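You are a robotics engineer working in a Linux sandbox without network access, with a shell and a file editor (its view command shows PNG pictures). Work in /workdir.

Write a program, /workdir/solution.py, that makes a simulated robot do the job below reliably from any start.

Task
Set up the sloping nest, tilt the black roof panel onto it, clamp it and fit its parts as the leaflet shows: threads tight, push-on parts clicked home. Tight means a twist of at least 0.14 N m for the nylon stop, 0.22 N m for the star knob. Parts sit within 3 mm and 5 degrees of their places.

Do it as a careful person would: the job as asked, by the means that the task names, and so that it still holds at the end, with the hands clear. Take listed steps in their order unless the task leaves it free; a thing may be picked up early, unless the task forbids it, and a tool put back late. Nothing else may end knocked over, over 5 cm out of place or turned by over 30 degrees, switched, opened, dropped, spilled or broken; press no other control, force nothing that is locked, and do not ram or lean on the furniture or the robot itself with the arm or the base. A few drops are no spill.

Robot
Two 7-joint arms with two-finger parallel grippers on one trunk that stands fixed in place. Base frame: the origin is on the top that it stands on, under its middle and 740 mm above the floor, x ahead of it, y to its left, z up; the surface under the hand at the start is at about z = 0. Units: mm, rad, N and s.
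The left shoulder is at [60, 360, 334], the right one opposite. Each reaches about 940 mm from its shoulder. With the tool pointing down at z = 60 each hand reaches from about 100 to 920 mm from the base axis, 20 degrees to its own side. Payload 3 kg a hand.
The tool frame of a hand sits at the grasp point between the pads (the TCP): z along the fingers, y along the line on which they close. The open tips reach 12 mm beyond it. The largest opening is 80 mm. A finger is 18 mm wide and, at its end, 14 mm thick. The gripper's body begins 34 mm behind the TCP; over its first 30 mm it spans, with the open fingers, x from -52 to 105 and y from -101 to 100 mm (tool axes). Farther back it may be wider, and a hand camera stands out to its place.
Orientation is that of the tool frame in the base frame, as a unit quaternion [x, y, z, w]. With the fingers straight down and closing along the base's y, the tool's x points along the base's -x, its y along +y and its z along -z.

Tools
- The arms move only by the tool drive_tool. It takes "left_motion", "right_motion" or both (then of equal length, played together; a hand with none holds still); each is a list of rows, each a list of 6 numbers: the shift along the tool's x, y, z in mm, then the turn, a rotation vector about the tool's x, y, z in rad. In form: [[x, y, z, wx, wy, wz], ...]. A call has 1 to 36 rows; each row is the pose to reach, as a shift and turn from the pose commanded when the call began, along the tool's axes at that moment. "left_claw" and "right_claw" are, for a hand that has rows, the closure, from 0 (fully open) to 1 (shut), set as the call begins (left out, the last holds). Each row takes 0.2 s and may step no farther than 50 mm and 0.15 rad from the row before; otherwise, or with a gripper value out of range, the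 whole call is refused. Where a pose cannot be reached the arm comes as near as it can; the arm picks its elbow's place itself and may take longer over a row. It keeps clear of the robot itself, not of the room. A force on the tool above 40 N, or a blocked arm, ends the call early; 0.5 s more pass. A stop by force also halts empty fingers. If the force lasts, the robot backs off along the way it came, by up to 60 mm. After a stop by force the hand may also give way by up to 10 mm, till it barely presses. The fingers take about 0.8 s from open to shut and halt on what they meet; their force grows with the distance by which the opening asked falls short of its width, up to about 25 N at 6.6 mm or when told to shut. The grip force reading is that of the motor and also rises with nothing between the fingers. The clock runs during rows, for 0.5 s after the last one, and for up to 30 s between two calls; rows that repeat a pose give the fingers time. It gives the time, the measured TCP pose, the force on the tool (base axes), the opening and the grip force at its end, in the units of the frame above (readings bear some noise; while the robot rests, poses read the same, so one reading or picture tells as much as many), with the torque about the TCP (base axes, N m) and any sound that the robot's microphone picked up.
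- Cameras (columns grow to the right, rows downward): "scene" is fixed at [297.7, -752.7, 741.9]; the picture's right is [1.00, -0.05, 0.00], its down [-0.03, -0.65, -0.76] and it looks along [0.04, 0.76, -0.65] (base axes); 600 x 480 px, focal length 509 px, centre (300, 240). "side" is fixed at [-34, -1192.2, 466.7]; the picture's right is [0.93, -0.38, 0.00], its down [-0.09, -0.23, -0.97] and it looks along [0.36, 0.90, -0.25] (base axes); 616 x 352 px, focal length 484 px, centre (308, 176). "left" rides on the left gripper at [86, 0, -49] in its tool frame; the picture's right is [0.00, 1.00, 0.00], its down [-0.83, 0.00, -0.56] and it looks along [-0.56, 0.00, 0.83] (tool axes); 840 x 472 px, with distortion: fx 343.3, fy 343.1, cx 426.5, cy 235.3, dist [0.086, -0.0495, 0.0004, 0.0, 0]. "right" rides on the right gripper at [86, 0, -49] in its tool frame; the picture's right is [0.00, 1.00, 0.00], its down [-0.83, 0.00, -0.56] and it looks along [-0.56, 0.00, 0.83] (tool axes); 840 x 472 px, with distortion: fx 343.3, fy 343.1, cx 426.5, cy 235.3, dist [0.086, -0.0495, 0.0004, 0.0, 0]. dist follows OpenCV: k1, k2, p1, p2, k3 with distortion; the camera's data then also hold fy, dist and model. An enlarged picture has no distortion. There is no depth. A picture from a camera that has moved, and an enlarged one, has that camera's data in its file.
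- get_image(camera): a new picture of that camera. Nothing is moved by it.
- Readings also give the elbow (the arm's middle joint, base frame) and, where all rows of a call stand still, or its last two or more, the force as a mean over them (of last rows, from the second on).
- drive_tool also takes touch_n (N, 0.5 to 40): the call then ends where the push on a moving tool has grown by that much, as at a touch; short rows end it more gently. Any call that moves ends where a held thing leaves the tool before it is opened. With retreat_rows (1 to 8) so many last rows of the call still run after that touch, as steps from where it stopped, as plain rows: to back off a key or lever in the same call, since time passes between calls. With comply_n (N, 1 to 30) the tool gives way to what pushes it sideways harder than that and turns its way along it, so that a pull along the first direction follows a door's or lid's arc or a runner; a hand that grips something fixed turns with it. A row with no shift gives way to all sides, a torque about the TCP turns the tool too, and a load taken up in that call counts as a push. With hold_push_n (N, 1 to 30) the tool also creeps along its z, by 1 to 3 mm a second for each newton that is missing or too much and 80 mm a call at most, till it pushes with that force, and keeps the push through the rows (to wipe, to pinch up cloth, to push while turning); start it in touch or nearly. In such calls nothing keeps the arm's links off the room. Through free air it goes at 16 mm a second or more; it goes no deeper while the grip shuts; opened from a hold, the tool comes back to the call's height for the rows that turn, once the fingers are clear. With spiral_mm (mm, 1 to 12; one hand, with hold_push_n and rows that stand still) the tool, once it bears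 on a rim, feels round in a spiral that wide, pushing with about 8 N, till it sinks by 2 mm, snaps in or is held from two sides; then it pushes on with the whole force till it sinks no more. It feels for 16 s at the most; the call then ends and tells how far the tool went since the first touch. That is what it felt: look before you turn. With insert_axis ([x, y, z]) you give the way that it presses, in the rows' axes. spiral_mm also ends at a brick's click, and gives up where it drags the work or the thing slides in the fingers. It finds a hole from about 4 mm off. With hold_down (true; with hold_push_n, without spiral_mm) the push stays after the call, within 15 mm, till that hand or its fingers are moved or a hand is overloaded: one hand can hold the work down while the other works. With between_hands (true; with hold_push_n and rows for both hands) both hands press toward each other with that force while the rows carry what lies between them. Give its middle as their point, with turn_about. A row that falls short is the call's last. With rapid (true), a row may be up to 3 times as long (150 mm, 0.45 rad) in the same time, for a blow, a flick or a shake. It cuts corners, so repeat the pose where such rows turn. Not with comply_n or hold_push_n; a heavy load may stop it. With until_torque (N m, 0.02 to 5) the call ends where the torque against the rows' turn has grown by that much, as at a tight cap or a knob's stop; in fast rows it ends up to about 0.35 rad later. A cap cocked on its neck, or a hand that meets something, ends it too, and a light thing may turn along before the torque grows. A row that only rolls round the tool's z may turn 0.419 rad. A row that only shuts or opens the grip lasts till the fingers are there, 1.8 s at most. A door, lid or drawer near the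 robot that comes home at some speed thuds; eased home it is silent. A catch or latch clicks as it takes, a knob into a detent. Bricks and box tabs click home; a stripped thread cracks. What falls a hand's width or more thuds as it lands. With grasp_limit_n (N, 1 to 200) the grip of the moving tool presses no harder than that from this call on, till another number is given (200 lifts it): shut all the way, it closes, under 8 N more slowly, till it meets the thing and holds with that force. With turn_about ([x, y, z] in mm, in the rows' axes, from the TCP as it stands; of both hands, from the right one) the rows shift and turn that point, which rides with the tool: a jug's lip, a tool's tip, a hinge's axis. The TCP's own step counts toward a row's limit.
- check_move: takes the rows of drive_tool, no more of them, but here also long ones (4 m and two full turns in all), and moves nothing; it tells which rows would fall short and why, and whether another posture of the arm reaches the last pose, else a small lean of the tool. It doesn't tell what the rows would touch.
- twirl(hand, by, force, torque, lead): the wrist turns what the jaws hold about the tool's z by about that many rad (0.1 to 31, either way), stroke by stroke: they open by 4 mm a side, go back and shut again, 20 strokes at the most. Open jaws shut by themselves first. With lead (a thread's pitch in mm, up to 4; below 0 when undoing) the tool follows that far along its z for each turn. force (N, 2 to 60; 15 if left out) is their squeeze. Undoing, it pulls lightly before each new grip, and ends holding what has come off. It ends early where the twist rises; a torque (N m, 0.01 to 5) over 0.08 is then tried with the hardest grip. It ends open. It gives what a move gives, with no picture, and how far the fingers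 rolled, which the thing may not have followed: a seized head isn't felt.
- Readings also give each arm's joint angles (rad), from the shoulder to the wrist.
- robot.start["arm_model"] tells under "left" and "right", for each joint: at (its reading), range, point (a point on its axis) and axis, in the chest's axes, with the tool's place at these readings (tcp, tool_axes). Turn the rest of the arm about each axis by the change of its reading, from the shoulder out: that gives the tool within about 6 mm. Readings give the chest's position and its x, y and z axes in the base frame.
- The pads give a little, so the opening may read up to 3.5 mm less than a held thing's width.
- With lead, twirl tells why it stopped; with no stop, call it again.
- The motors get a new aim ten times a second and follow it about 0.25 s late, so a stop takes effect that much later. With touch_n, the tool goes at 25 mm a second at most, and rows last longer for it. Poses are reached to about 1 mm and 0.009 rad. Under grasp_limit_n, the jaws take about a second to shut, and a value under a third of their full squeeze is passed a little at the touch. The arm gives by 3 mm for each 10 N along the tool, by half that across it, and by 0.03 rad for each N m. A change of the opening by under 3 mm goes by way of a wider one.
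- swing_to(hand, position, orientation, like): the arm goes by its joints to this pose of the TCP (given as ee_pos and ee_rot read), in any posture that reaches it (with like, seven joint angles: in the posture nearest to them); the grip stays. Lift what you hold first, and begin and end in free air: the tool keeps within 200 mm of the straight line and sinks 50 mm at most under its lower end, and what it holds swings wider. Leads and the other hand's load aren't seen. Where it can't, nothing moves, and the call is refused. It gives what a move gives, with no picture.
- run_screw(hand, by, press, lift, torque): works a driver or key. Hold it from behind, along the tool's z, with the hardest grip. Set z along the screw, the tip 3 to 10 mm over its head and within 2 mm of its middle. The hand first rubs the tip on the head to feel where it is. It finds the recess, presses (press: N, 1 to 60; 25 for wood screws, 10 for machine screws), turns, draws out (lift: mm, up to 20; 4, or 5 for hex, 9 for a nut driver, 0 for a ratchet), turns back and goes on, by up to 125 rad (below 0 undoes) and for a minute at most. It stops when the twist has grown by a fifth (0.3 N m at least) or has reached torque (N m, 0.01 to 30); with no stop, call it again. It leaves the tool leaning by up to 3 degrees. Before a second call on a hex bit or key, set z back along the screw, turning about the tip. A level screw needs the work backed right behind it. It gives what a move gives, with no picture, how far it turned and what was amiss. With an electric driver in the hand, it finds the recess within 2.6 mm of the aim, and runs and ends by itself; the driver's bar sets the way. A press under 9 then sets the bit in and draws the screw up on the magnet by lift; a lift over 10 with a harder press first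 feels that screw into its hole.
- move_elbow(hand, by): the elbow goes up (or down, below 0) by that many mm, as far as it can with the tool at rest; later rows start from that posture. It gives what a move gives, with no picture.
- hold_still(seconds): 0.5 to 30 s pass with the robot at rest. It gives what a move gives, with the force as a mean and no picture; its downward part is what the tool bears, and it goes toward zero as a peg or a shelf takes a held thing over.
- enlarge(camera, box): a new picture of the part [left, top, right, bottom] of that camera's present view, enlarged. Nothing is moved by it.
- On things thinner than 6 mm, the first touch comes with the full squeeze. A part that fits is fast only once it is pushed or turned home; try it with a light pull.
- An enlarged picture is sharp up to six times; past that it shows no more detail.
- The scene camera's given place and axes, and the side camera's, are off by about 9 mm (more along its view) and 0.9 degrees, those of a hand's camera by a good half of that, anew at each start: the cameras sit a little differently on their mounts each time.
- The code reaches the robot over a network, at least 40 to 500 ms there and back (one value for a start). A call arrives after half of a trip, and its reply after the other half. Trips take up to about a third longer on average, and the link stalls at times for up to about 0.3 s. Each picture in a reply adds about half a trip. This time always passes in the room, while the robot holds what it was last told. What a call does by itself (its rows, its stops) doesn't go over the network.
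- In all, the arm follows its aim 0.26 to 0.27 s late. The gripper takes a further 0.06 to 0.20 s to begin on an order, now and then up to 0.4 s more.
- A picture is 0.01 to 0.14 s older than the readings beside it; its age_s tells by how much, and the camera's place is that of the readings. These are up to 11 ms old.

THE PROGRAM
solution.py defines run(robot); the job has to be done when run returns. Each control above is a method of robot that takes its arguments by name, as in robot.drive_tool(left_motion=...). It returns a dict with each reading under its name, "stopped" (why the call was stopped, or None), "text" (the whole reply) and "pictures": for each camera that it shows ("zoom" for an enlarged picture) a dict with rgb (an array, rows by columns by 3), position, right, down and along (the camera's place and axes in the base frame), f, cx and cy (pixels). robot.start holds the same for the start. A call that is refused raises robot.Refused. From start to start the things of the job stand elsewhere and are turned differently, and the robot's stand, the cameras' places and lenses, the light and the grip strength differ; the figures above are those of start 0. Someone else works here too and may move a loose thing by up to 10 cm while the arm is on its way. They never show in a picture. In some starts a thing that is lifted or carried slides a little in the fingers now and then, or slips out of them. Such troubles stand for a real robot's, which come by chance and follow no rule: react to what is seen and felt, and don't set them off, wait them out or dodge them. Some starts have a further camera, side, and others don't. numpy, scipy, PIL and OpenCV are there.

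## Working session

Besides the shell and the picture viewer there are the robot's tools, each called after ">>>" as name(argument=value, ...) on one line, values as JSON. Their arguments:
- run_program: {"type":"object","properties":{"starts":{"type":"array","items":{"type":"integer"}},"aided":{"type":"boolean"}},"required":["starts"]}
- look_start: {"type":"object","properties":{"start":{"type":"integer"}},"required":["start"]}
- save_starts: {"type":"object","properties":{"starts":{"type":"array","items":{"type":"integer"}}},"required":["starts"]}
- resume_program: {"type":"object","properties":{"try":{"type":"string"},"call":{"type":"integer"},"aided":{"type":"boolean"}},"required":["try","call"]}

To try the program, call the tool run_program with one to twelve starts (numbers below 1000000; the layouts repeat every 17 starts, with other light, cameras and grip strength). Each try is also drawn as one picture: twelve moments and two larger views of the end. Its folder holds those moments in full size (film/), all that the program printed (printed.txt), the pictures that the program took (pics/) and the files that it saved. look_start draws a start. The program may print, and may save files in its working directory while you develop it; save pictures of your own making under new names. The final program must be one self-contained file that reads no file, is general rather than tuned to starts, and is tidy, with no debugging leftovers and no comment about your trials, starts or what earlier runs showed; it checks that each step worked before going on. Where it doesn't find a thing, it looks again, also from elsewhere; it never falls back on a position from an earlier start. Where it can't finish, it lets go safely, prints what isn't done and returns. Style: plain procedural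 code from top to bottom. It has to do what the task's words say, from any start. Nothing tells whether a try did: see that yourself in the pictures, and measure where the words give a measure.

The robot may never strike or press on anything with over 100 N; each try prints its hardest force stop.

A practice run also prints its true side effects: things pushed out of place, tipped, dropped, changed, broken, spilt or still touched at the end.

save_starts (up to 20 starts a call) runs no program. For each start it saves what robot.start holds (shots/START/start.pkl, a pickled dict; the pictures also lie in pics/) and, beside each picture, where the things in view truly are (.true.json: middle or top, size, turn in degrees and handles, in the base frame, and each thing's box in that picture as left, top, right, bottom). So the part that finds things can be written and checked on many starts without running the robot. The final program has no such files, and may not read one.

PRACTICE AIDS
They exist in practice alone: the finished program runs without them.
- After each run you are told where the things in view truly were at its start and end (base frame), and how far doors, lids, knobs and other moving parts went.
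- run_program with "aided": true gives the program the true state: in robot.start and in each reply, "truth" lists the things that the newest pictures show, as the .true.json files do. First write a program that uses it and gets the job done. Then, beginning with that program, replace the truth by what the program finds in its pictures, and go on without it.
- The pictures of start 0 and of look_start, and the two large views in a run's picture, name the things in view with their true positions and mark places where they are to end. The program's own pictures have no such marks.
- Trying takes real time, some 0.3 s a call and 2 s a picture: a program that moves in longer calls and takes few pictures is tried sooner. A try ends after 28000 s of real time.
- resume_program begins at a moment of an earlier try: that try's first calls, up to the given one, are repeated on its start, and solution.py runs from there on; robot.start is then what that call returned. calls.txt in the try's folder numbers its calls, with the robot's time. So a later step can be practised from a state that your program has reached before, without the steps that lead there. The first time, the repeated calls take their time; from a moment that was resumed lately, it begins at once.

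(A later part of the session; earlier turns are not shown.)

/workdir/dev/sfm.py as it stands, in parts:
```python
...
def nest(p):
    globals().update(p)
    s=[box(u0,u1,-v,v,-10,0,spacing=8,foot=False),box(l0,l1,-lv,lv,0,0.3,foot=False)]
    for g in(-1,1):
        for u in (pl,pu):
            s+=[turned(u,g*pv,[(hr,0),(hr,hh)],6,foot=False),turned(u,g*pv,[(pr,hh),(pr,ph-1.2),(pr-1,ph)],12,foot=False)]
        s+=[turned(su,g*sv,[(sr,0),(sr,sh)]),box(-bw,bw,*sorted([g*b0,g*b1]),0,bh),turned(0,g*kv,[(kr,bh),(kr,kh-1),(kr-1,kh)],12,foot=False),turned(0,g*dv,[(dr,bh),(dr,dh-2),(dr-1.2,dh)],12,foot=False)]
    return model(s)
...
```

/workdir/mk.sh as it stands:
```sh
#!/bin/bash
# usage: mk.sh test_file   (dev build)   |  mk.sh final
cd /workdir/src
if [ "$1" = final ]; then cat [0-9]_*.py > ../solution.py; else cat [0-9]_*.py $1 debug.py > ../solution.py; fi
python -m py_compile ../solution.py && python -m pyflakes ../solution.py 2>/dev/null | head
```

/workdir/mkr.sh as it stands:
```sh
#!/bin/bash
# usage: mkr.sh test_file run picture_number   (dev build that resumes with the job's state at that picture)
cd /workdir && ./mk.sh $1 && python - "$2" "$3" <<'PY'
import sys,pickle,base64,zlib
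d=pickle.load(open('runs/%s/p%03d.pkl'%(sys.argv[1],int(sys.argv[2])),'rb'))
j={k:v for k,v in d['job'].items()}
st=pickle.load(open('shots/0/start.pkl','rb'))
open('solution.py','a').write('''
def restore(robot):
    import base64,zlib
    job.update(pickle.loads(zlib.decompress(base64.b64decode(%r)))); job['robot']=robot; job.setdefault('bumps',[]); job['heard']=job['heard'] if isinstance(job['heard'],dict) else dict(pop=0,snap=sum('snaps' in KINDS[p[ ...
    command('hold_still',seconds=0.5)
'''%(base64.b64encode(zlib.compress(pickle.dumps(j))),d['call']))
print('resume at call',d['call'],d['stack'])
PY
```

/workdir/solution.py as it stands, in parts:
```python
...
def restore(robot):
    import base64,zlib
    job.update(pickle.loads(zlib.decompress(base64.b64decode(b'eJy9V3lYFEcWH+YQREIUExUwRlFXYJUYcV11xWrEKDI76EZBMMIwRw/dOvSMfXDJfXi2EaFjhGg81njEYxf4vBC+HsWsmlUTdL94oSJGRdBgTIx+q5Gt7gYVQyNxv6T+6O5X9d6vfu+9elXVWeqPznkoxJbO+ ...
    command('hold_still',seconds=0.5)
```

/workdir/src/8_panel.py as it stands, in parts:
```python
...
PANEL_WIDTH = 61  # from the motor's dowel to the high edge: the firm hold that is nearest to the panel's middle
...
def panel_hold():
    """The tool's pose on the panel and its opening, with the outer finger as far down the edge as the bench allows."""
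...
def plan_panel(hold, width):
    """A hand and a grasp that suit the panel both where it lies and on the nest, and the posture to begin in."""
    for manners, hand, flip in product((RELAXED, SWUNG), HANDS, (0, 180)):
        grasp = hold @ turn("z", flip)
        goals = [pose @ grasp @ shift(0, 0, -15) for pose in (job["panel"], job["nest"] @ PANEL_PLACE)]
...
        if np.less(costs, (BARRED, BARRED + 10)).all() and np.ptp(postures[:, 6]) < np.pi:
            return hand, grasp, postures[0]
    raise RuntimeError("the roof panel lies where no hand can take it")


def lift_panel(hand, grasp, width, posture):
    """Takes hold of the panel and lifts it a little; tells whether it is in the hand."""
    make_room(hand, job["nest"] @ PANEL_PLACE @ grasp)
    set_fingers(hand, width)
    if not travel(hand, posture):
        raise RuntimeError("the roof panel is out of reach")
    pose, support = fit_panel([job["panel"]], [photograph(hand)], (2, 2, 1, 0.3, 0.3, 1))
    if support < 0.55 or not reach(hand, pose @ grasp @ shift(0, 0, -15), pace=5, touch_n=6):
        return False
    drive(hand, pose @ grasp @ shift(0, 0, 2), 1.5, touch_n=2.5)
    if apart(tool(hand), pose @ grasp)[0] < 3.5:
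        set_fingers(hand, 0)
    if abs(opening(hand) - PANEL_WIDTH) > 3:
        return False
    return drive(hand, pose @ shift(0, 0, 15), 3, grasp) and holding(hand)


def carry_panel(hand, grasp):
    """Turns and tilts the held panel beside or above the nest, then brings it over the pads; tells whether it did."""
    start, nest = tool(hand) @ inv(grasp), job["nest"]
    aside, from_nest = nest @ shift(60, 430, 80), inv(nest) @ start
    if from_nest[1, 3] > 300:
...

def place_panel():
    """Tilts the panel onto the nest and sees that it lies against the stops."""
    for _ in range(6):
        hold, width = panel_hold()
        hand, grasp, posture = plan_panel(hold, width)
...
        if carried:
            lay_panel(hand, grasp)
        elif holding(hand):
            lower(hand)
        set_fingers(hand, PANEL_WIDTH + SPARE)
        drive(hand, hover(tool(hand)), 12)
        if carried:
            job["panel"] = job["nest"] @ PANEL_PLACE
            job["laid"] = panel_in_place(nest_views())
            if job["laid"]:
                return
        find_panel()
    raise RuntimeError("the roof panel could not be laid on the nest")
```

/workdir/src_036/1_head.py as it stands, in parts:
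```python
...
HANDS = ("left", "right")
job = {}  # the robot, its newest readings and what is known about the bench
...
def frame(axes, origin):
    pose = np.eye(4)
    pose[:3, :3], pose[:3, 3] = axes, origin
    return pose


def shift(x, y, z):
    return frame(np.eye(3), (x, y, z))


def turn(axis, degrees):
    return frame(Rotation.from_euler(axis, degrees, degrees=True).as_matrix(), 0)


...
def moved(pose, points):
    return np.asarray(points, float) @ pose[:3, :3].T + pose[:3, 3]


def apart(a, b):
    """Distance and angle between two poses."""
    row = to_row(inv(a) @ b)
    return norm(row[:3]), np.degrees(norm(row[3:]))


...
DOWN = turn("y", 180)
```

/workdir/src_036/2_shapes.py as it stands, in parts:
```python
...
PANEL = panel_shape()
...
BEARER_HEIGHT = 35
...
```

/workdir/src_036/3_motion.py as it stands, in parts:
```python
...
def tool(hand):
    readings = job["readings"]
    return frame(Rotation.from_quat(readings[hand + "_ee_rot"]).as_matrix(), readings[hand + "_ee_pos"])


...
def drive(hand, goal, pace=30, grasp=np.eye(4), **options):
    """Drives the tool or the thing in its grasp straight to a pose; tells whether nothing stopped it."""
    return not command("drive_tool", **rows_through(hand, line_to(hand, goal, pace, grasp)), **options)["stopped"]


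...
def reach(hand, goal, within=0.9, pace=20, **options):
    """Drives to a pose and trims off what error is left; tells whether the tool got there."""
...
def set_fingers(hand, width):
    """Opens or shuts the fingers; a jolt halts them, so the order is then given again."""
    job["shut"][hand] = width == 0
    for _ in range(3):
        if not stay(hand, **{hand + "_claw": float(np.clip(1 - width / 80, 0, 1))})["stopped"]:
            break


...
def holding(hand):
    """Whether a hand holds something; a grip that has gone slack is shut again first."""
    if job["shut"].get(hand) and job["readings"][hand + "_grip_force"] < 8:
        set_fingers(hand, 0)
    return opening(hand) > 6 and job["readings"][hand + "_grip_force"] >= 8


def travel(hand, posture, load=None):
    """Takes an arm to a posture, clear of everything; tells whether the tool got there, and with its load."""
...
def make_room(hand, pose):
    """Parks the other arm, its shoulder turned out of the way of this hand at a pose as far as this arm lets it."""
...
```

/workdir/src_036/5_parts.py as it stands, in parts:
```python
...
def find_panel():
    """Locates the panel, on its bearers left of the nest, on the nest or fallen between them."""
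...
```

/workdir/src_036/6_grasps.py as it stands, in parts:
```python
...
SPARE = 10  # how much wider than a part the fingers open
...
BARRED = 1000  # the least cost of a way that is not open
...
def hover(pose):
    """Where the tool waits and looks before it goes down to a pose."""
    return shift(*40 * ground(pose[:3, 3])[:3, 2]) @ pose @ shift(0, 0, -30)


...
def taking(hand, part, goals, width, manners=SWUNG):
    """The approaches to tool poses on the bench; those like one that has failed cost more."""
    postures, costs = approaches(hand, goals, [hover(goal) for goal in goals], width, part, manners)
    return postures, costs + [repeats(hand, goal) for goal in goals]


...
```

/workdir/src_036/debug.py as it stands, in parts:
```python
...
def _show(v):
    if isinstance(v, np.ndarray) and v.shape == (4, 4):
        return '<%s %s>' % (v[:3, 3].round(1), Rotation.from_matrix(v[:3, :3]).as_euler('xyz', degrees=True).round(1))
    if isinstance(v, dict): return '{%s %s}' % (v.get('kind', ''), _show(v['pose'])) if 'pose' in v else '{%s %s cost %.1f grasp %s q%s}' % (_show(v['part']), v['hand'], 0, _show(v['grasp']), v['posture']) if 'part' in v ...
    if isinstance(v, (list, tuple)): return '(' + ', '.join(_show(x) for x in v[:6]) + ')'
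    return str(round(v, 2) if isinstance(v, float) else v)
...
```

```bash
cd /workdir && cut -c1-230 runs/041_start449/log.txt | tail -n 62
```

```text
441 1161.2 place_panel/lift_panel/set_fingers/stay l {'left_claw': 1.0} [529.8 627.3  27.3] F [ 0.2  2.1 -1.7] M [-0.1   0.    0.01] w 60.1 40.6 
442 1163.0 place_panel/lift_panel/drive l  [533.1 628.1  40.2] F [0.6 2.1 4.4] M [-0.41  0.08 -0.02] w 60.1 40.5 
  = lift_panel True 0.3s
443 1165.9 place_panel/carry_panel/drive l  [468.5 650.3 126.7] F [0.  1.7 5.8] M [-0.41  0.08 -0.02] w 60.1 41.1 
444 1170.0 place_panel/carry_panel/drive l  [448.6 648.6 264.2] F [ 0.5 -3.5  4.8] M [-0.34  0.08  0.02] w 60.1 40.7 
445 1177.0 place_panel/carry_panel/drive l  [445.  218.1 264.4] F [ 0.3 -2.2  4.3] M [-0.31  0.08  0.07] w 60.1 40.9 
446 1179.0 place_panel/carry_panel/drive l  [406.2 220.1 229.9] F [ 0.1 -2.4  4.5] M [-0.32  0.11  0.08] w 60.1 41.5 
  = carry_panel True 0.0s
447 PIC 3 place_panel/lay_panel
  = fit_panel (<[350.4 200.8 178.1] [ -0.1 -30.    0.5]>, 0.32) 0.0s
448 1180.7 place_panel/lay_panel/reach/drive l  [407.3 218.2 221.5] F [ 0.3 -2.9  4.4] M [-0.31  0.1   0.07] w 60.1 40.9 
449 1181.6 place_panel/lay_panel/reach/drive l  [407.3 219.1 221.4] F [ 0.6 -1.7  5.2] M [-0.28  0.09  0.06] w 60.1 41.2 
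450 1184.5 place_panel/lay_panel/drive l {'touch_n': 4} [422.8 218.2 192.9] F [ 0.5 -2.8  5.2] M [-0.26  0.06  0.04] w 60.1 40.9 
451 1186.5 place_panel/lay_panel/drive l {'touch_n': 4} [422.  218.6 190.9] F [-0.1 -3.2  3.9] M [-0.26 -0.01  0.05] w 60.1 40.8 ['stopped in row 4 (left hand): the force on the tool changed by as much as was asked; the commanded 
452 1187.9 place_panel/lay_panel/drive l {'touch_n': 6} [422.2 219.1 191.5] F [ 0.2 -2.3  5. ] M [-0.26  0.   -0.01] w 60.1 40.8 ['stopped in row 3 (left hand): the force on the tool changed by as much as was asked; the commanded 
453 1189.6 place_panel/set_fingers/stay l {'left_claw': 0.11} [422.4 219.1 190.6] F [-0.1 -0.7 -0.2] M [ 0.01  0.02 -0.01] w 71.3 0.1 
454 1191.5 place_panel/drive l  [387.4 219.  251.9] F [ 0.3 -0.9  0.1] M [-0.04 -0.   -0.01] w 71.3 0.1 
455 1194.8 look/travel/swing/swing_once l  [331.8 252.4 356.1] F [ 0.5 -0.3  0.4] M [-0.03 -0.03 -0.01] w 71.3 0.1 
456 1196.0 look_down/look/set_fingers/stay l {'left_claw': 0.0} [331.8 252.5 356.1] F [-0.2  0.1 -0.2] M [ 0.   -0.01 -0.01] w 80.0 0.1 
457 PIC 4 place_panel/nest_views/look_down/look
458 1198.3 look/travel/swing/swing_once l  [332.4 148.7 357. ] F [-0.   0.1  0.1] M [-0.01  0.03  0.  ] w 80.0 0.0 
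459 1199.2 look_down/look/set_fingers/stay l {'left_claw': 0.0} [332.3 149.  356.9] F [ 0.5 -0.2  0.3] M [-0.02 -0.02  0.  ] w 80.0 0.0 
460 PIC 5 place_panel/nest_views/look_down/look
  = fit_panel (<[366.1 200.9 136.3] [  0.2 -29.9  -0.2]>, 0.92) 0.3s
  = panel_hold (<[75.6 19.  15. ] [-174.    0.   90.]>, 71) 0.0s
461 1202.5 make_room/travel/swing/swing_once l  [512.9 504.2 417.4] F [ 0.4 -0.8  0.2] M [-0.07  0.01  0.02] w 80.0 0.2 
462 1205.0 make_room/travel/swing/swing_once l  [236.  948.3 318.8] F [ 0.   0.  -0.4] M [ 0.01 -0.03 -0.03] w 80.0 0.2 
463 1207.1 lift_panel/set_fingers/stay r {'right_claw': 0.11} [ 236.3 -947.9  318.1] F [-0.3 -0.1 -0. ] M [ 0.02  0.   -0.01] w 70.5 0.1 
464 1210.3 lift_panel/travel/swing/swing_once r  [ 594.1 -612.9  531.1] F [ 0.3  0.  -0.3] M [-0.04 -0.01 -0.01] w 70.5 0.1 
465 1213.3 lift_panel/travel/swing/swing_once r  [544.1 -79.  624.2] F [-0.1 -0.   0.3] M [-0.03  0.01 -0.  ] w 70.5 0.1 
466 1215.4 lift_panel/travel/swing/swing_once r  [386.  218.8 262.9] F [ 0.1  0.  -0.1] M [-0.03  0.01 -0.02] w 70.5 0.0 
467 PIC 6 lift_panel
  = fit_panel (<[365.9 201.1 136.3] [  0.  -29.9  -0.2]>, 0.88) 0.1s
468 1220.2 lift_panel/reach/drive r {'touch_n': 6} [418.2 220.7 201.2] F [-1.1 -0.6  0.5] M [-0.   -0.03 -0.  ] w 70.5 0.1 
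469 1221.1 lift_panel/reach/drive r {'touch_n': 6} [418.5 219.8 200.1] F [ 0.1 -0.2  0. ] M [0.01 0.   0.02] w 70.5 0.0 
470 1222.1 lift_panel/reach/drive r {'touch_n': 6} [417.1 220.1 201.1] F [ 0.4 -0.2  0.8] M [ 0.03 -0.02  0.  ] w 70.5 0.2 
471 1225.5 lift_panel/drive r {'touch_n': 2.5} [423.5 219.5 186. ] F [ 0.2 -0.2 -1.2] M [-0.01 -0.   -0.04] w 70.5 0.5 ['stopped in row 12 (right hand): the force on the tool changed by as much as was asked; the commanded pose now
472 1227.1 lift_panel/set_fingers/stay r {'right_claw': 1.0} [424.1 219.5 187. ] F [-0.2  2.5 -1.9] M [-0.01 -0.07  0.11] w 61.0 40.2 
473 1228.9 lift_panel/drive r  [418.  219.6 196.7] F [-0.6  2.6  5.6] M [-0.55  0.07 -0.15] w 61.0 40.6 
  = lift_panel True 1.1s
474 1230.6 drive r  [406.1 219.3 230.6] F [ 0.2 -2.4  4.2] M [-0.31  0.12  0.05] w 61.0 41.0 
475 1232.6 drive r  [451.1 218.5 262.5] F [ 0.3 -2.6  4.3] M [-0.36  0.1   0.05] w 61.0 40.8 
476 1236.1 put/drive r  [449.4 378.6 261.1] F [ 0.1 -2.1  5.2] M [-0.33  0.08  0.06] w 61.0 40.3 ['right hand out of reach, approached as far as the arm can: row 12 (row 12: the arm is stretched; short by 8.0 ']
477 1237.3 put/drive r  [449.5 378.5 261.1] F [ 0.2 -1.   4.8] M [-0.32  0.09  0.04] w 61.0 40.6 ['right hand out of reach, approached as far as the arm can: row 1 (row 1: the arm is stretched; short by 15.0 m']
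478 1238.2 put/drive r  [449.4 379.1 260.2] F [-0.5 -1.2  5.3] M [-0.29  0.11  0.05] w 61.0 40.4 ['right hand out of reach, approached as far as the arm can: row 1 (row 1: the arm is stretched; short by 10.0 m']
479 1239.2 put/drive r {'touch_n': 4} [449.3 379.2 259.5] F [-0.3 -1.9  4.4] M [-0.32  0.1   0.02] w 61.0 40.2 ['right hand out of reach, approached as far as the arm can: row 1 (row 1: the arm is stretched; short by 10.0 m']
480 1240.3 put/set_fingers/stay r {'right_claw': 0.11} [448.8 379.  259.4] F [ 0.1 -0.2  0.5] M [-0.04  0.02 -0.01] w 71.0 0.0 
481 1242.1 put/drive r  [441.9 376.  292.5] F [-0.9  0.2 -1.4] M [ 0.03  0.04 -0.  ] w 71.0 0.0 ['right hand out of reach, approached as far as the arm can: row 4 (row 4: the arm is stretched; short by 11.0 m']
482 1244.6 make_room/travel/swing/swing_once r  [600.  188.6 626.5] F [-0.3  0.8  0.3] M [ 0.02 -0.01  0.01] w 71.0 0.0 
483 1246.7 make_room/travel/swing/swing_once r  [ 586.9 -637.1  774.6] F [-0.3 -0.6 -0.6] M [-0.01 -0.01 -0.01] w 71.0 0.0 
484 1249.5 make_room/travel/swing/swing_once r  [ 236.3 -947.5  318.8] F [-0.7  0.4 -0.5] M [-0.    0.01 -0.02] w 71.0 0.1 
485 1252.1 look/travel/swing/swing_once l  [367.4 744.4 420.7] F [0.4 0.  0.5] M [ 0.01  0.01 -0.01] w 80.0 0.0 
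486 1254.5 look/travel/swing/swing_once l  [387.9 555.7 345.8] F [0.5 0.4 0.3] M [-0.    0.02  0.  ] w 80.0 0.2 
487 1255.4 look_down/look/set_fingers/stay l {'left_claw': 0.0} [388.4 555.9 346. ] F [-0.6 -0.2  0. ] M [0.03 0.   0.01] w 80.0 0.0 
488 PIC 7 find_panel/look_down/look
  = fit_panel (<[308.7 584.1  32.9] [-0.3  6.8 -0.2]>, 0.62) 0.5s
  = fit_panel (<[307.7 583.9  27.8] [-0.1 11.5 -0.3]>, 0.92) 0.5s
  = fit_panel (<[307.7 583.9  27.8] [-0.1 11.5 -0.3]>, 0.92) 2.2s
  = fit_panel (<[307.7 583.9  27.8] [-0.1 11.5 -0.3]>, 0.92) 2.1s
  = fit_panel (<[307.7 583.9  27.8] [-0.1 11.5 -0.3]>, 0.92) 2.1s
  = panel_hold (<[75.6 19.  15. ] [-174.    0.   90.]>, 71) 0.0s
  = panel_hold (<[75.6 19.  15. ] [-174.    0.   90.]>, 71) 0.0s
```

View /workdir/runs/041_start449/film.png

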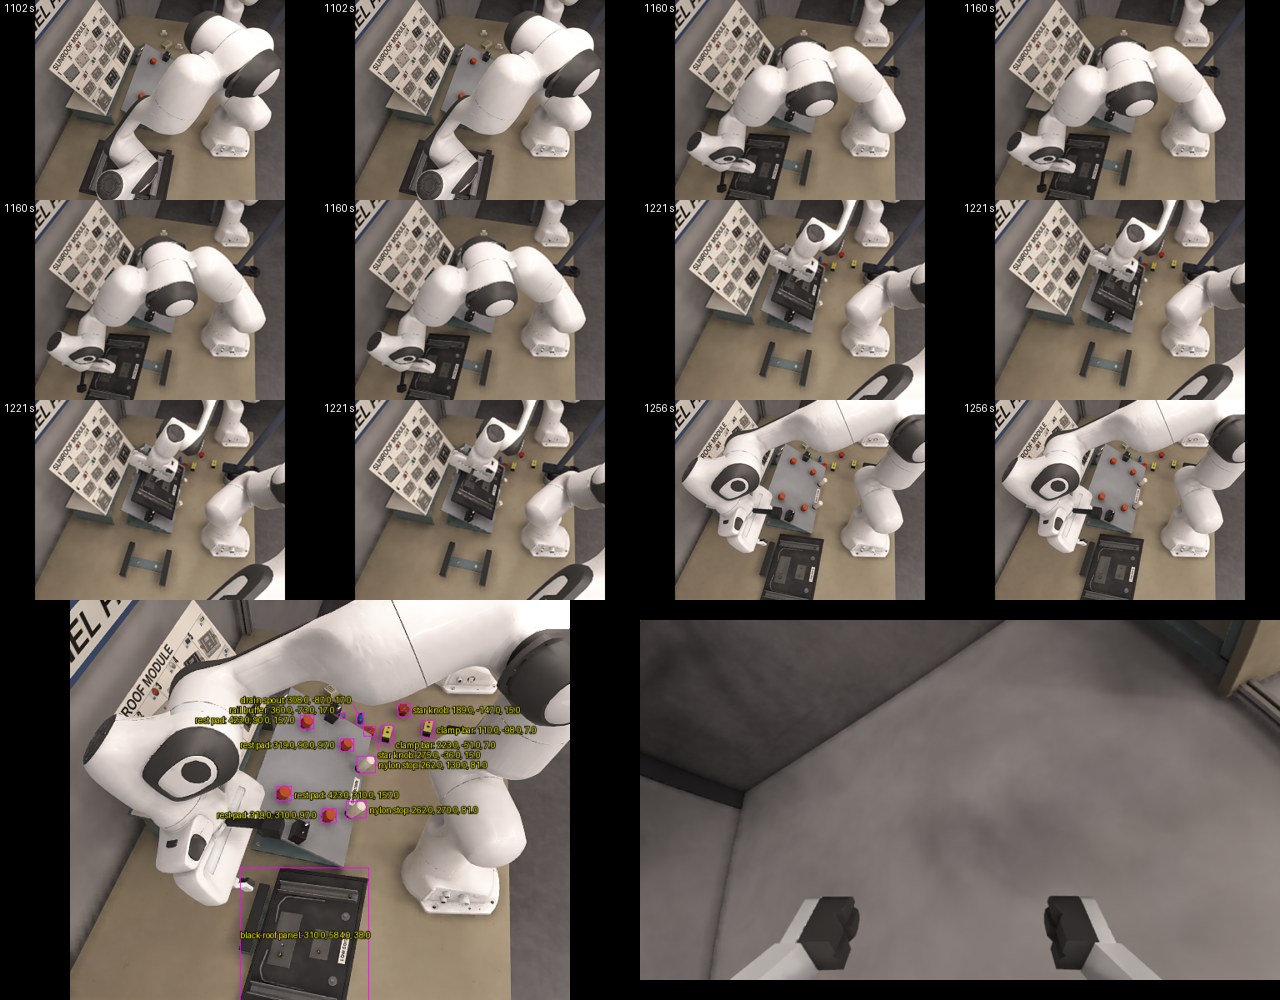

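```bash
cd /workdir && python - <<'E'
f='src/8_panel.py'; s=open(f).read()
def sub(a,b):
    global s
    assert s.count(a)==1,(a,s.count(a)); s=s.replace(a,b)
sub('''"""A hand and a grasp that suit the panel both where it lies and on the nest, and the posture to begin in."""''',
    '''"""A hand and a grasp, if any, that suit the panel where it lies and on the nest, and the posture to begin in."""''')
sub('''            return hand, grasp, postures[0]
    raise RuntimeError("the roof panel lies where no hand can take it")
''','''            return hand, grasp, postures[0]
    return None


def free_panel():
    """Takes a panel that has fallen among its bearers by the motor's dowel, and draws it level onto them."""
    panel = job["panel"]
    level = shift(*job["bearers"][:2, 3], BEARER_HEIGHT + 3) @ turn("z", np.degrees(np.arctan2(*panel[1::-1, 0])))
    for hand, yaw in product(HANDS, (90, -90)):
        grasp = shift(47, 36, 19) @ turn("z", yaw) @ DOWN
        postures, costs = taking(hand, PANEL, [panel @ grasp, level @ grasp], 2 * SPARE)
        if panel[2, 3] > 60 or costs.max() >= BARRED or np.ptp(postures[:, 6]) > np.pi:
            continue
        make_room(hand, panel @ grasp)
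        set_fingers(hand, 2 * SPARE)
        if travel(hand, postures[0]):
            if reach(hand, panel @ grasp, pace=3, touch_n=4):
                set_fingers(hand, 0)
                drive(hand, shift(*(panel - level)[:2, 3], 0) @ level, 3, grasp, touch_n=12)
                drive(hand, level, 4, grasp, touch_n=12)
                set_fingers(hand, 2 * SPARE)
            drive(hand, hover(tool(hand)), 12)
            return
    raise RuntimeError("the roof panel lies where no hand can take it")
''')
sub('''def place_panel():
    """Tilts the panel onto the nest and sees that it lies against the stops."""
    for _ in range(6):
        hold, width = panel_hold()
        hand, grasp, posture = plan_panel(hold, width)
''','''def place_panel():
    """Tilts the panel onto the nest and sees that it lies against the stops."""
    for _ in range(8):
        hold, width = panel_hold()
        plan = plan_panel(hold, width)
        if plan is None:
            free_panel()
            find_panel()
            continue
        hand, grasp, posture = plan
''')
open(f,'w').write(s)
E
cat > src/t_x.py <<'E'
TRACE=['fit_panel','panel_hold','lift_panel','carry_panel','free_panel']
def run(robot):
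    restore(robot)
    g=globals(); nest=job['nest']; ys=[160,260,350]; _c=carry_panel; _f=find_panel; _fr=free_panel
    def cp(hand,grasp):
        if not ys: return _c(hand,grasp)
        start=tool(hand)@inv(grasp); aside=nest@shift(60,430,80)
        if start[2,3]<150:
            height = start[2, 3] + 100 - moved(start, PANEL["cloud"])[:, 2].min()
            drive(hand,frame(start[:3, :3], (*aside[:2, 3], height)),10,grasp); drive(hand,aside,18,grasp)
        y=ys.pop(0); drive(hand,nest@shift(60,y,80),14,grasp); print('test release at',y,holding(hand))
        set_fingers(hand,71); return False
    def fp(): _f(); print('found',_show(job['panel']),job['readings']['time_s'])
    def fr(): print('free'); _fr()
    g.update(carry_panel=cp,find_panel=fp,free_panel=fr)
    hand='left'
    hold,w=panel_hold(); grasp=min((hold@turn('z',f) for f in (0,180)),key=lambda g:apart(tool(hand),nest@shift(60,430,80)@g)[1])
    print('holding',holding(hand))
    if holding(hand): cp(hand,grasp)
    set_fingers(hand, PANEL_WIDTH + SPARE); drive(hand, hover(tool(hand)), 12)
    fp()
    place_panel(); print('laid',_show(job['panel']),job['readings']['time_s'])
E
./mkr.sh t_x.py x449 1
```

```text
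resume at call 424 x
```

>>> resume_program(try="037_start449", call=424)

```text
start 449: the program ran to its end; ended at 1263 s after 68 calls; force stops 0; side effects: none; picture: runs/042_start449/film.png
truly, at the start (base frame, mm): black roof panel middle [345.0, 555.0, 46.0], turned 0.0 degrees; clamp bar middle [223.0, -51.0, 7.0], turned -94.0 degrees; rail slider middle [332.0, -187.0, 18.0], turned -96.0 degrees; clamp bar middle [110.0, -98.0, 7.0], turned -94.0 degrees; rail slider middle [450.0, -292.0, 18.0], turned -70.0 degrees; rest pad middle [202.0, 413.0, 11.0], turned -83.0 degrees; rest pad middle [174.0, 298.0, 11.0], turned -122.0 degrees; rest pad middle [238.0, 339.0, 11.0], turned -113.0 degrees; rest pad middle [238.0, 182.0, 11.0], turned -57.0 degrees; nylon stop middle [158.0, 96.0, 26.0], turned -61.0 degrees; nylon stop middle [183.0, 29.0, 26.0], turned -57.0 degrees; star knob middle [275.0, -36.0, 15.0], turned -90.0 degrees; rail buffer middle [360.0, -73.0, 17.0], turned -81.0 degrees; drain spout middle [308.0, -87.0, 17.0], turned -57.0 degrees; star knob middle [189.0, -147.0, 15.0], turned -119.0 degrees; rail buffer middle [435.0, -68.0, 17.0], turned -85.0 degrees
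truly, at the end (base frame, mm): black roof panel middle [360.0, 200.0, 145.0], turned -90.0 degrees; clamp bar middle [223.0, -51.0, 7.0], turned -94.0 degrees; rail slider middle [332.0, -187.0, 18.0], turned -96.0 degrees; clamp bar middle [110.0, -98.0, 7.0], turned -94.0 degrees; rail slider middle [450.0, -292.0, 18.0], turned -70.0 degrees; rest pad middle [319.0, 310.0, 97.0], turned -11.0 degrees; rest pad middle [319.0, 90.0, 97.0], turned 63.0 degrees; rest pad middle [423.0, 90.0, 157.0], turned 150.0 degrees; rest pad middle [423.0, 310.0, 157.0], turned -58.0 degrees; nylon stop middle [262.0, 270.0, 81.0], turned -16.0 degrees; nylon stop middle [262.0, 130.0, 81.0], turned 47.0 degrees; star knob middle [275.0, -36.0, 15.0], turned -90.0 degrees; rail buffer middle [360.0, -73.0, 17.0], turned -81.0 degrees; drain spout middle [308.0, -87.0, 17.0], turned -57.0 degrees; star knob middle [189.0, -147.0, 15.0], turned -119.0 degrees; rail buffer middle [435.0, -68.0, 17.0], turned -85.0 degrees
holding True
test release at 160 True
found <[330.4 602.3  35. ] [-0.1 -0.  -1.5]> 1123.0
test release at 260 True
found <[323.4 572.9  35.1] [  0.   -0.1 -59.3]> 1161.9
test release at 350 True
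found <[340.2 599.7  35. ] [ -0.1  -0.  -30.1]> 1204.9
laid <[365.8 200.3 136.3] [  0.  -29.9  -0. ]> 1263.0
```

```bash
cd /workdir && python - <<'E'
f='src/t_x.py'; s=open(f).read()
s=s.replace("ys=[160,260,350]","ys=[shift(303,590,50),shift(296,605,50)@turn('z',-6),shift(520,640,60)]")
s=s.replace("drive(hand,nest@shift(60,y,80),14,grasp); print('test release at',y,holding(hand))","drive(hand,shift(0,0,70)@y,14,grasp); drive(hand,y,8,grasp); print('test release at',_show(y),holding(hand))")
open(f,'w').write(s)
E
./mkr.sh t_x.py x449 1
```

```text
resume at call 424 x
```

>>> resume_program(try="037_start449", call=424)

```text
start 449: the program ran to its end; ended at 1505 s after 144 calls; force stops 0; side effects: none; picture: runs/043_start449/film.png
truly, at the start (base frame, mm): black roof panel middle [345.0, 555.0, 46.0], turned 0.0 degrees; clamp bar middle [223.0, -51.0, 7.0], turned -94.0 degrees; rail slider middle [332.0, -187.0, 18.0], turned -96.0 degrees; clamp bar middle [110.0, -98.0, 7.0], turned -94.0 degrees; rail slider middle [450.0, -292.0, 18.0], turned -70.0 degrees; rest pad middle [202.0, 413.0, 11.0], turned -83.0 degrees; rest pad middle [174.0, 298.0, 11.0], turned -122.0 degrees; rest pad middle [238.0, 339.0, 11.0], turned -113.0 degrees; rest pad middle [238.0, 182.0, 11.0], turned -57.0 degrees; nylon stop middle [158.0, 96.0, 26.0], turned -61.0 degrees; nylon stop middle [183.0, 29.0, 26.0], turned -57.0 degrees; star knob middle [275.0, -36.0, 15.0], turned -90.0 degrees; rail buffer middle [360.0, -73.0, 17.0], turned -81.0 degrees; drain spout middle [308.0, -87.0, 17.0], turned -57.0 degrees; star knob middle [189.0, -147.0, 15.0], turned -119.0 degrees; rail buffer middle [435.0, -68.0, 17.0], turned -85.0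 degrees
truly, at the end (base frame, mm): black roof panel middle [361.0, 201.0, 145.0], turned -90.0 degrees; clamp bar middle [223.0, -51.0, 7.0], turned -94.0 degrees; rail slider middle [332.0, -187.0, 18.0], turned -96.0 degrees; clamp bar middle [110.0, -98.0, 7.0], turned -94.0 degrees; rail slider middle [450.0, -292.0, 18.0], turned -70.0 degrees; rest pad middle [319.0, 310.0, 97.0], turned -11.0 degrees; rest pad middle [319.0, 90.0, 97.0], turned 63.0 degrees; rest pad middle [423.0, 90.0, 157.0], turned 150.0 degrees; rest pad middle [423.0, 310.0, 157.0], turned -58.0 degrees; nylon stop middle [262.0, 270.0, 81.0], turned -16.0 degrees; nylon stop middle [262.0, 130.0, 81.0], turned 47.0 degrees; star knob middle [275.0, -36.0, 15.0], turned -90.0 degrees; rail buffer middle [360.0, -73.0, 17.0], turned -81.0 degrees; drain spout middle [308.0, -87.0, 17.0], turned -57.0 degrees; star knob middle [189.0, -147.0, 15.0], turned -119.0 degrees; rail buffer middle [435.0, -68.0, 17.0], turned -85.0 degrees
holding True
test release at <[303. 590.  50.] [0. 0. 0.]> True
found <[297.4 591.3  29.5] [-0.2 12.2 -1. ]> 1124.8
free
found <[343.  559.2  35.1] [-0.  -0.1 -6. ]> 1160.5
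test release at <[296. 605.  50.] [ 0.  0. -6.]> True
found <[298.3 606.5  29.1] [-1.3 12.3 -5.7]> 1204.5
free
found <[310.7 634.4  26.9] [-1.8 11.6 -7.3]> 1227.0
free
found <[343.3 559.2  35.1] [ -0.   -0.1 -10.9]> 1261.8
test release at <[520. 640.  60.] [0. 0. 0.]> True
found <[518.3 641.   20.2] [-0.1 10.5  0.1]> 1370.1
found <[391.4 200.6 150.7] [  0.8 -29.8  -1.5]> 1453.8
laid <[366.2 200.4 136.3] [  0.2 -29.9  -0.3]> 1504.3
```

```bash
cd /workdir && grep -E "free_panel/(drive|reach|set_f)|= free_panel" runs/043_start449/log.txt | cut -c1-210; echo; awk '$2>1368 && $2<1425 || /^  =/ && seen {print} $2>1368{seen=1} $2>1425{seen=0}' runs/043_start449/log.txt | cut -c1-210 | head -50
```

```text
434 1132.7 fr/free_panel/set_fingers/stay l {'left_claw': 0.75} [388.2 555.8 345.5] F [ 0.1 -1.2 -0.4] M [ 0.   -0.    0.01] w 20.6 0.1 
436 1141.2 fr/free_panel/reach/drive l {'touch_n': 4} [348.7 626.8  38.6] F [-0.5  0.4  0.2] M [ 0.01  0.02 -0.01] w 20.6 0.1 
437 1142.2 fr/free_panel/reach/drive l {'touch_n': 4} [347.7 626.5  37.4] F [-0.5 -0.5 -0.2] M [ 0.01 -0.01  0.01] w 20.6 0.0 
438 1143.3 fr/free_panel/set_fingers/stay l {'left_claw': 1.0} [347.7 626.5  37.4] F [ 0.1 -1.2 -1. ] M [-0.01  0.05 -0.05] w 9.5 41.1 
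439 1148.8 place_panel/fr/free_panel/drive l {'touch_n': 12} [344.6 626.9  56.1] F [0.8 0.3 4. ] M [ 0.13 -0.04  0.  ] w 9.5 40.9 
440 1152.8 place_panel/fr/free_panel/drive l {'touch_n': 12} [393.3 589.9  58.3] F [0.3 0.4 3.8] M [0.01 0.04 0.11] w 9.5 41.0 
441 1154.1 fr/free_panel/set_fingers/stay l {'left_claw': 0.75} [393.4 589.8  58.3] F [ 0.1 -0.  -0.1] M [-0.01  0.   -0.01] w 19.5 0.0 
442 1156.1 place_panel/fr/free_panel/drive l  [401.3 588.7 127. ] F [-0.3  0.7  0.5] M [-0.02  0.03 -0.01] w 19.5 0.1 
  = free_panel None 0.2s
465 1212.4 fr/free_panel/set_fingers/stay l {'left_claw': 0.75} [388.2 555.5 345.5] F [-0.2 -0.3 -0.5] M [ 0.01 -0.01  0.03] w 20.2 0.2 
467 1220.6 fr/free_panel/reach/drive l {'touch_n': 4} [353.6 637.3  44.4] F [-0.3  0.3  0.2] M [-0.01  0.03  0.03] w 20.2 0.2 ['stopped in row 23 (left hand): the force on the tool changed by as much as was ask
468 1222.6 place_panel/fr/free_panel/drive l  [368.  637.1 112.5] F [-0.6 -0.4 -0.8] M [ 0.01 -0.01  0.01] w 20.2 0.0 
  = free_panel None 0.1s
472 1234.5 fr/free_panel/set_fingers/stay l {'left_claw': 0.75} [388.3 555.5 345.6] F [ 0.5 -0.1 -0.2] M [-0.   -0.02  0.04] w 20.0 0.0 
474 1242.8 fr/free_panel/reach/drive l {'touch_n': 4} [364.6 663.9  34.2] F [-0.3  0.2 -0.5] M [ 0.01 -0.03 -0.02] w 20.0 0.0 
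475 1244.0 fr/free_panel/set_fingers/stay l {'left_claw': 1.0} [364.7 663.9  34.1] F [-0.6 -0.6 -0.3] M [-0.05 -0.02 -0.1 ] w 9.6 40.8 
476 1249.3 place_panel/fr/free_panel/drive l {'touch_n': 12} [362.1 665.4  58.5] F [0.9 0.2 4.5] M [ 0.17 -0.03  0.  ] w 9.6 40.6 
477 1254.4 place_panel/fr/free_panel/drive l {'touch_n': 12} [396.1 585.   56.4] F [ 0.4 -0.2  4.4] M [0.04 0.   0.05] w 9.6 41.3 
478 1255.6 fr/free_panel/set_fingers/stay l {'left_claw': 0.75} [396.  585.1  56.5] F [0.5 0.  0.2] M [0.01 0.01 0.02] w 19.6 0.1 
479 1257.5 place_panel/fr/free_panel/drive l  [404.3 583.9 125.5] F [-0.1  0.   0.3] M [ 0.01 -0.02  0.  ] w 19.6 0.0 
  = free_panel None 0.1s

506 1369.2 look/travel/swing/swing_once l  [422.9 650.8 345.6] F [-1.   0.1  0.4] M [-0.01  0.01  0.03] w 79.8 0.1 
507 1370.1 look_down/look/set_fingers/stay l {'left_claw': 0.0} [422.9 650.7 345.6] F [-0.1  1.  -1.1] M [-0.    0.02 -0.01] w 79.8 0.0 
509 1377.5 place_panel/lift_panel/set_fingers/stay l {'left_claw': 0.19} [422.9 650.7 345.6] F [1.1 0.1 0.1] M [-0.02  0.01 -0.01] w 65.0 0.1 
510 1380.5 lift_panel/travel/swing/swing_once l  [612.2 660.3 106.7] F [ 0.1 -0.2  0.2] M [-0.01 -0.05 -0.01] w 65.0 0.1 
512 1384.7 place_panel/lift_panel/reach/drive l {'touch_n': 6} [598.8 660.3  37.7] F [-0.1  0.3  0. ] M [-0.03 -0.   -0.01] w 65.0 0.0 
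513 1388.0 place_panel/lift_panel/drive l {'touch_n': 2.5} [594.7 659.4  22.7] F [ 0.2 -0.5 -0.5] M [-0.01 -0.02  0.01] w 65.0 0.0 ['stopped in row 12 (left hand): the force on the tool changed by as much as wa
514 1389.7 place_panel/lift_panel/set_fingers/stay l {'left_claw': 1.0} [595.  659.3  22.8] F [-2.1 -2.3 -3.8] M [-0.61  0.01  0.18] w 60.5 40.3 
515 1391.6 place_panel/lift_panel/drive l  [598.  660.4  37.1] F [-0.4  1.9  5.6] M [-0.39  0.13 -0.03] w 60.5 40.8 
  = lift_panel True 0.3s
516 1395.5 place_panel/cp/carry_panel/drive l  [469.8 649.7 122.6] F [-0.8  1.2  4.9] M [-0.4   0.11 -0.08] w 60.5 40.2 
517 1399.1 place_panel/cp/carry_panel/drive l  [447.4 647.8 264.7] F [-0.5 -2.3  4.8] M [-0.3   0.1   0.05] w 60.5 40.0 
518 1406.0 place_panel/cp/carry_panel/drive l  [448.9 219.  264.1] F [ 1.  -2.3  4.1] M [-0.28  0.04  0.08] w 60.4 39.5 
519 1408.0 place_panel/cp/carry_panel/drive l  [406.2 219.4 231.1] F [ 0.7 -2.4  5.3] M [-0.3   0.1   0.02] w 59.9 39.5 
  = carry_panel True 0.0s
521 1409.5 place_panel/lay_panel/reach/drive l  [406.9 218.5 220.4] F [ 0.2 -2.4  3.1] M [-0.28 -0.08  0.02] w 60.0 39.1 
522 1410.5 place_panel/lay_panel/reach/drive l  [406.9 219.3 221.2] F [-0.3 -3.   4.4] M [-0.3  -0.07  0.06] w 60.0 39.5 
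523 1413.7 place_panel/lay_panel/drive l {'touch_n': 4} [420.5 218.2 194.4] F [ 0.  -4.2 -2.9] M [ 0.11 -0.    0.02] w 10.6 1.7 ['stopped in row 11 (left hand): the force on the tool changed by as much as was a
524 1414.6 place_panel/lay_panel/drive l {'touch_n': 4} [421.2 217.6 194.6] F [-2.4 -1.3 -0.7] M [-0.02 -0.06 -0.01] w 4.3 41.1 ['stopped in row 1 (left hand): the force on the tool changed by as much as was as
525 1415.5 place_panel/lay_panel/drive l {'touch_n': 6} [421.1 217.5 194.8] F [-0.6 -0.4  0.8] M [-0.02  0.02 -0.06] w 4.3 40.9 ['stopped in row 1 (left hand): the force on the tool changed by as much as was as
526 1417.0 place_panel/set_fingers/stay l {'left_claw': 0.11} [422.1 218.8 194.8] F [ 0.7  0.4 -0. ] M [-0.01  0.01 -0.05] w 71.3 0.0 
527 1418.9 place_panel/drive l  [387.6 219.4 255.6] F [ 0.1 -0.4  0. ] M [-0.02  0.01  0.  ] w 71.3 0.0 
528 1422.3 look/travel/swing/swing_once l  [331.7 252.9 356.6] F [ 0.3  0.2 -0.3] M [-0.01 -0.03 -0.01] w 71.3 0.2 
529 1423.5 look_down/look/set_fingers/stay l {'left_claw': 0.0} [331.7 252.7 356.5] F [0.  0.2 0.5] M [ 0.02 -0.01 -0.03] w 79.9 0.0 
```

```bash
cd /workdir && ./mk.sh final && rm -rf src_044 && cp -r src src_044 && awk 'length>120' solution.py; diff solution_037.py solution.py; grep -c -E "pickle|TRACE|log\(\*" solution.py
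```

```text
1777,1779c1777
< # One finger on the motor's dowel and one on the high edge: the firm hold that is nearest to the panel's middle.
< PANEL_GRASP = shift(44, 19, 6.3) @ turn("y", 6) @ turn("z", -90) @ DOWN @ shift(0, 30.5, -12)
< PANEL_WIDTH = 61
---
> PANEL_WIDTH = 61  # from the motor's dowel to the high edge: the firm hold that is nearest to the panel's middle
1794,1795c1792,1803
< def plan_panel():
<     """A hand and a grasp that suit the panel both where it lies and on the nest, and the posture to begin in."""
---
> def panel_hold():
>     """The tool's pose on the panel and its opening, with the outer finger as far down the edge as the bench allows."""
>     for dip, spare in ((6, SPARE), (4, SPARE_CRAMPED), (2, 4)):
>         hold = shift(44, 19, 6.3) @ turn("y", dip) @ turn("z", -90) @ DOWN @ shift(0, PANEL_WIDTH / 2, -12)
>         fingertip = [(x, (PANEL_WIDTH + spare) / 2 + 14, 12) for x in (-9, 9)]
>         if moved(job["panel"] @ hold, fingertip)[:, 2].min() > 0:
>             break
>     return hold, PANEL_WIDTH + spare
> 
> 
> def plan_panel(hold, width):
>     """A hand and a grasp, if any, that suit the panel where it lies and on the nest, and the posture to begin in."""
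1797c1805
<         grasp = PANEL_GRASP @ turn("z", flip)
---
>         grasp = hold @ turn("z", flip)
1799c1807
<         postures, costs = taking(hand, PANEL, goals, PANEL_WIDTH + SPARE, manners)
---
>         postures, costs = taking(hand, PANEL, goals, width, manners)
1801a1810,1831
>     return None
> 
> 
> def free_panel():
>     """Takes a panel that has fallen among its bearers by the motor's dowel, and draws it level onto them."""
>     panel = job["panel"]
>     level = shift(*job["bearers"][:2, 3], BEARER_HEIGHT + 3) @ turn("z", np.degrees(np.arctan2(*panel[1::-1, 0])))
>     for hand, yaw in product(HANDS, (90, -90)):
>         grasp = shift(47, 36, 19) @ turn("z", yaw) @ DOWN
>         postures, costs = taking(hand, PANEL, [panel @ grasp, level @ grasp], 2 * SPARE)
>         if panel[2, 3] > 60 or costs.max() >= BARRED or np.ptp(postures[:, 6]) > np.pi:
>             continue
>         make_room(hand, panel @ grasp)
>         set_fingers(hand, 2 * SPARE)
>         if travel(hand, postures[0]):
>             if reach(hand, panel @ grasp, pace=3, touch_n=4):
>                 set_fingers(hand, 0)
>                 drive(hand, shift(*(panel - level)[:2, 3], 0) @ level, 3, grasp, touch_n=12)
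>                 drive(hand, level, 4, grasp, touch_n=12)
>                 set_fingers(hand, 2 * SPARE)
>             drive(hand, hover(tool(hand)), 12)
>             return
1805c1835
< def lift_panel(hand, grasp, posture):
---
> def lift_panel(hand, grasp, width, posture):
1808c1838
<     set_fingers(hand, PANEL_WIDTH + SPARE)
---
>     set_fingers(hand, width)
1849,1851c1879,1887
<     for _ in range(6):
<         hand, grasp, posture = plan_panel()
<         carried = lift_panel(hand, grasp, posture) and carry_panel(hand, grasp)
---
>     for _ in range(8):
>         hold, width = panel_hold()
>         plan = plan_panel(hold, width)
>         if plan is None:
>             free_panel()
>             find_panel()
>             continue
>         hand, grasp, posture = plan
>         carried = lift_panel(hand, grasp, width, posture) and carry_panel(hand, grasp)
0
```

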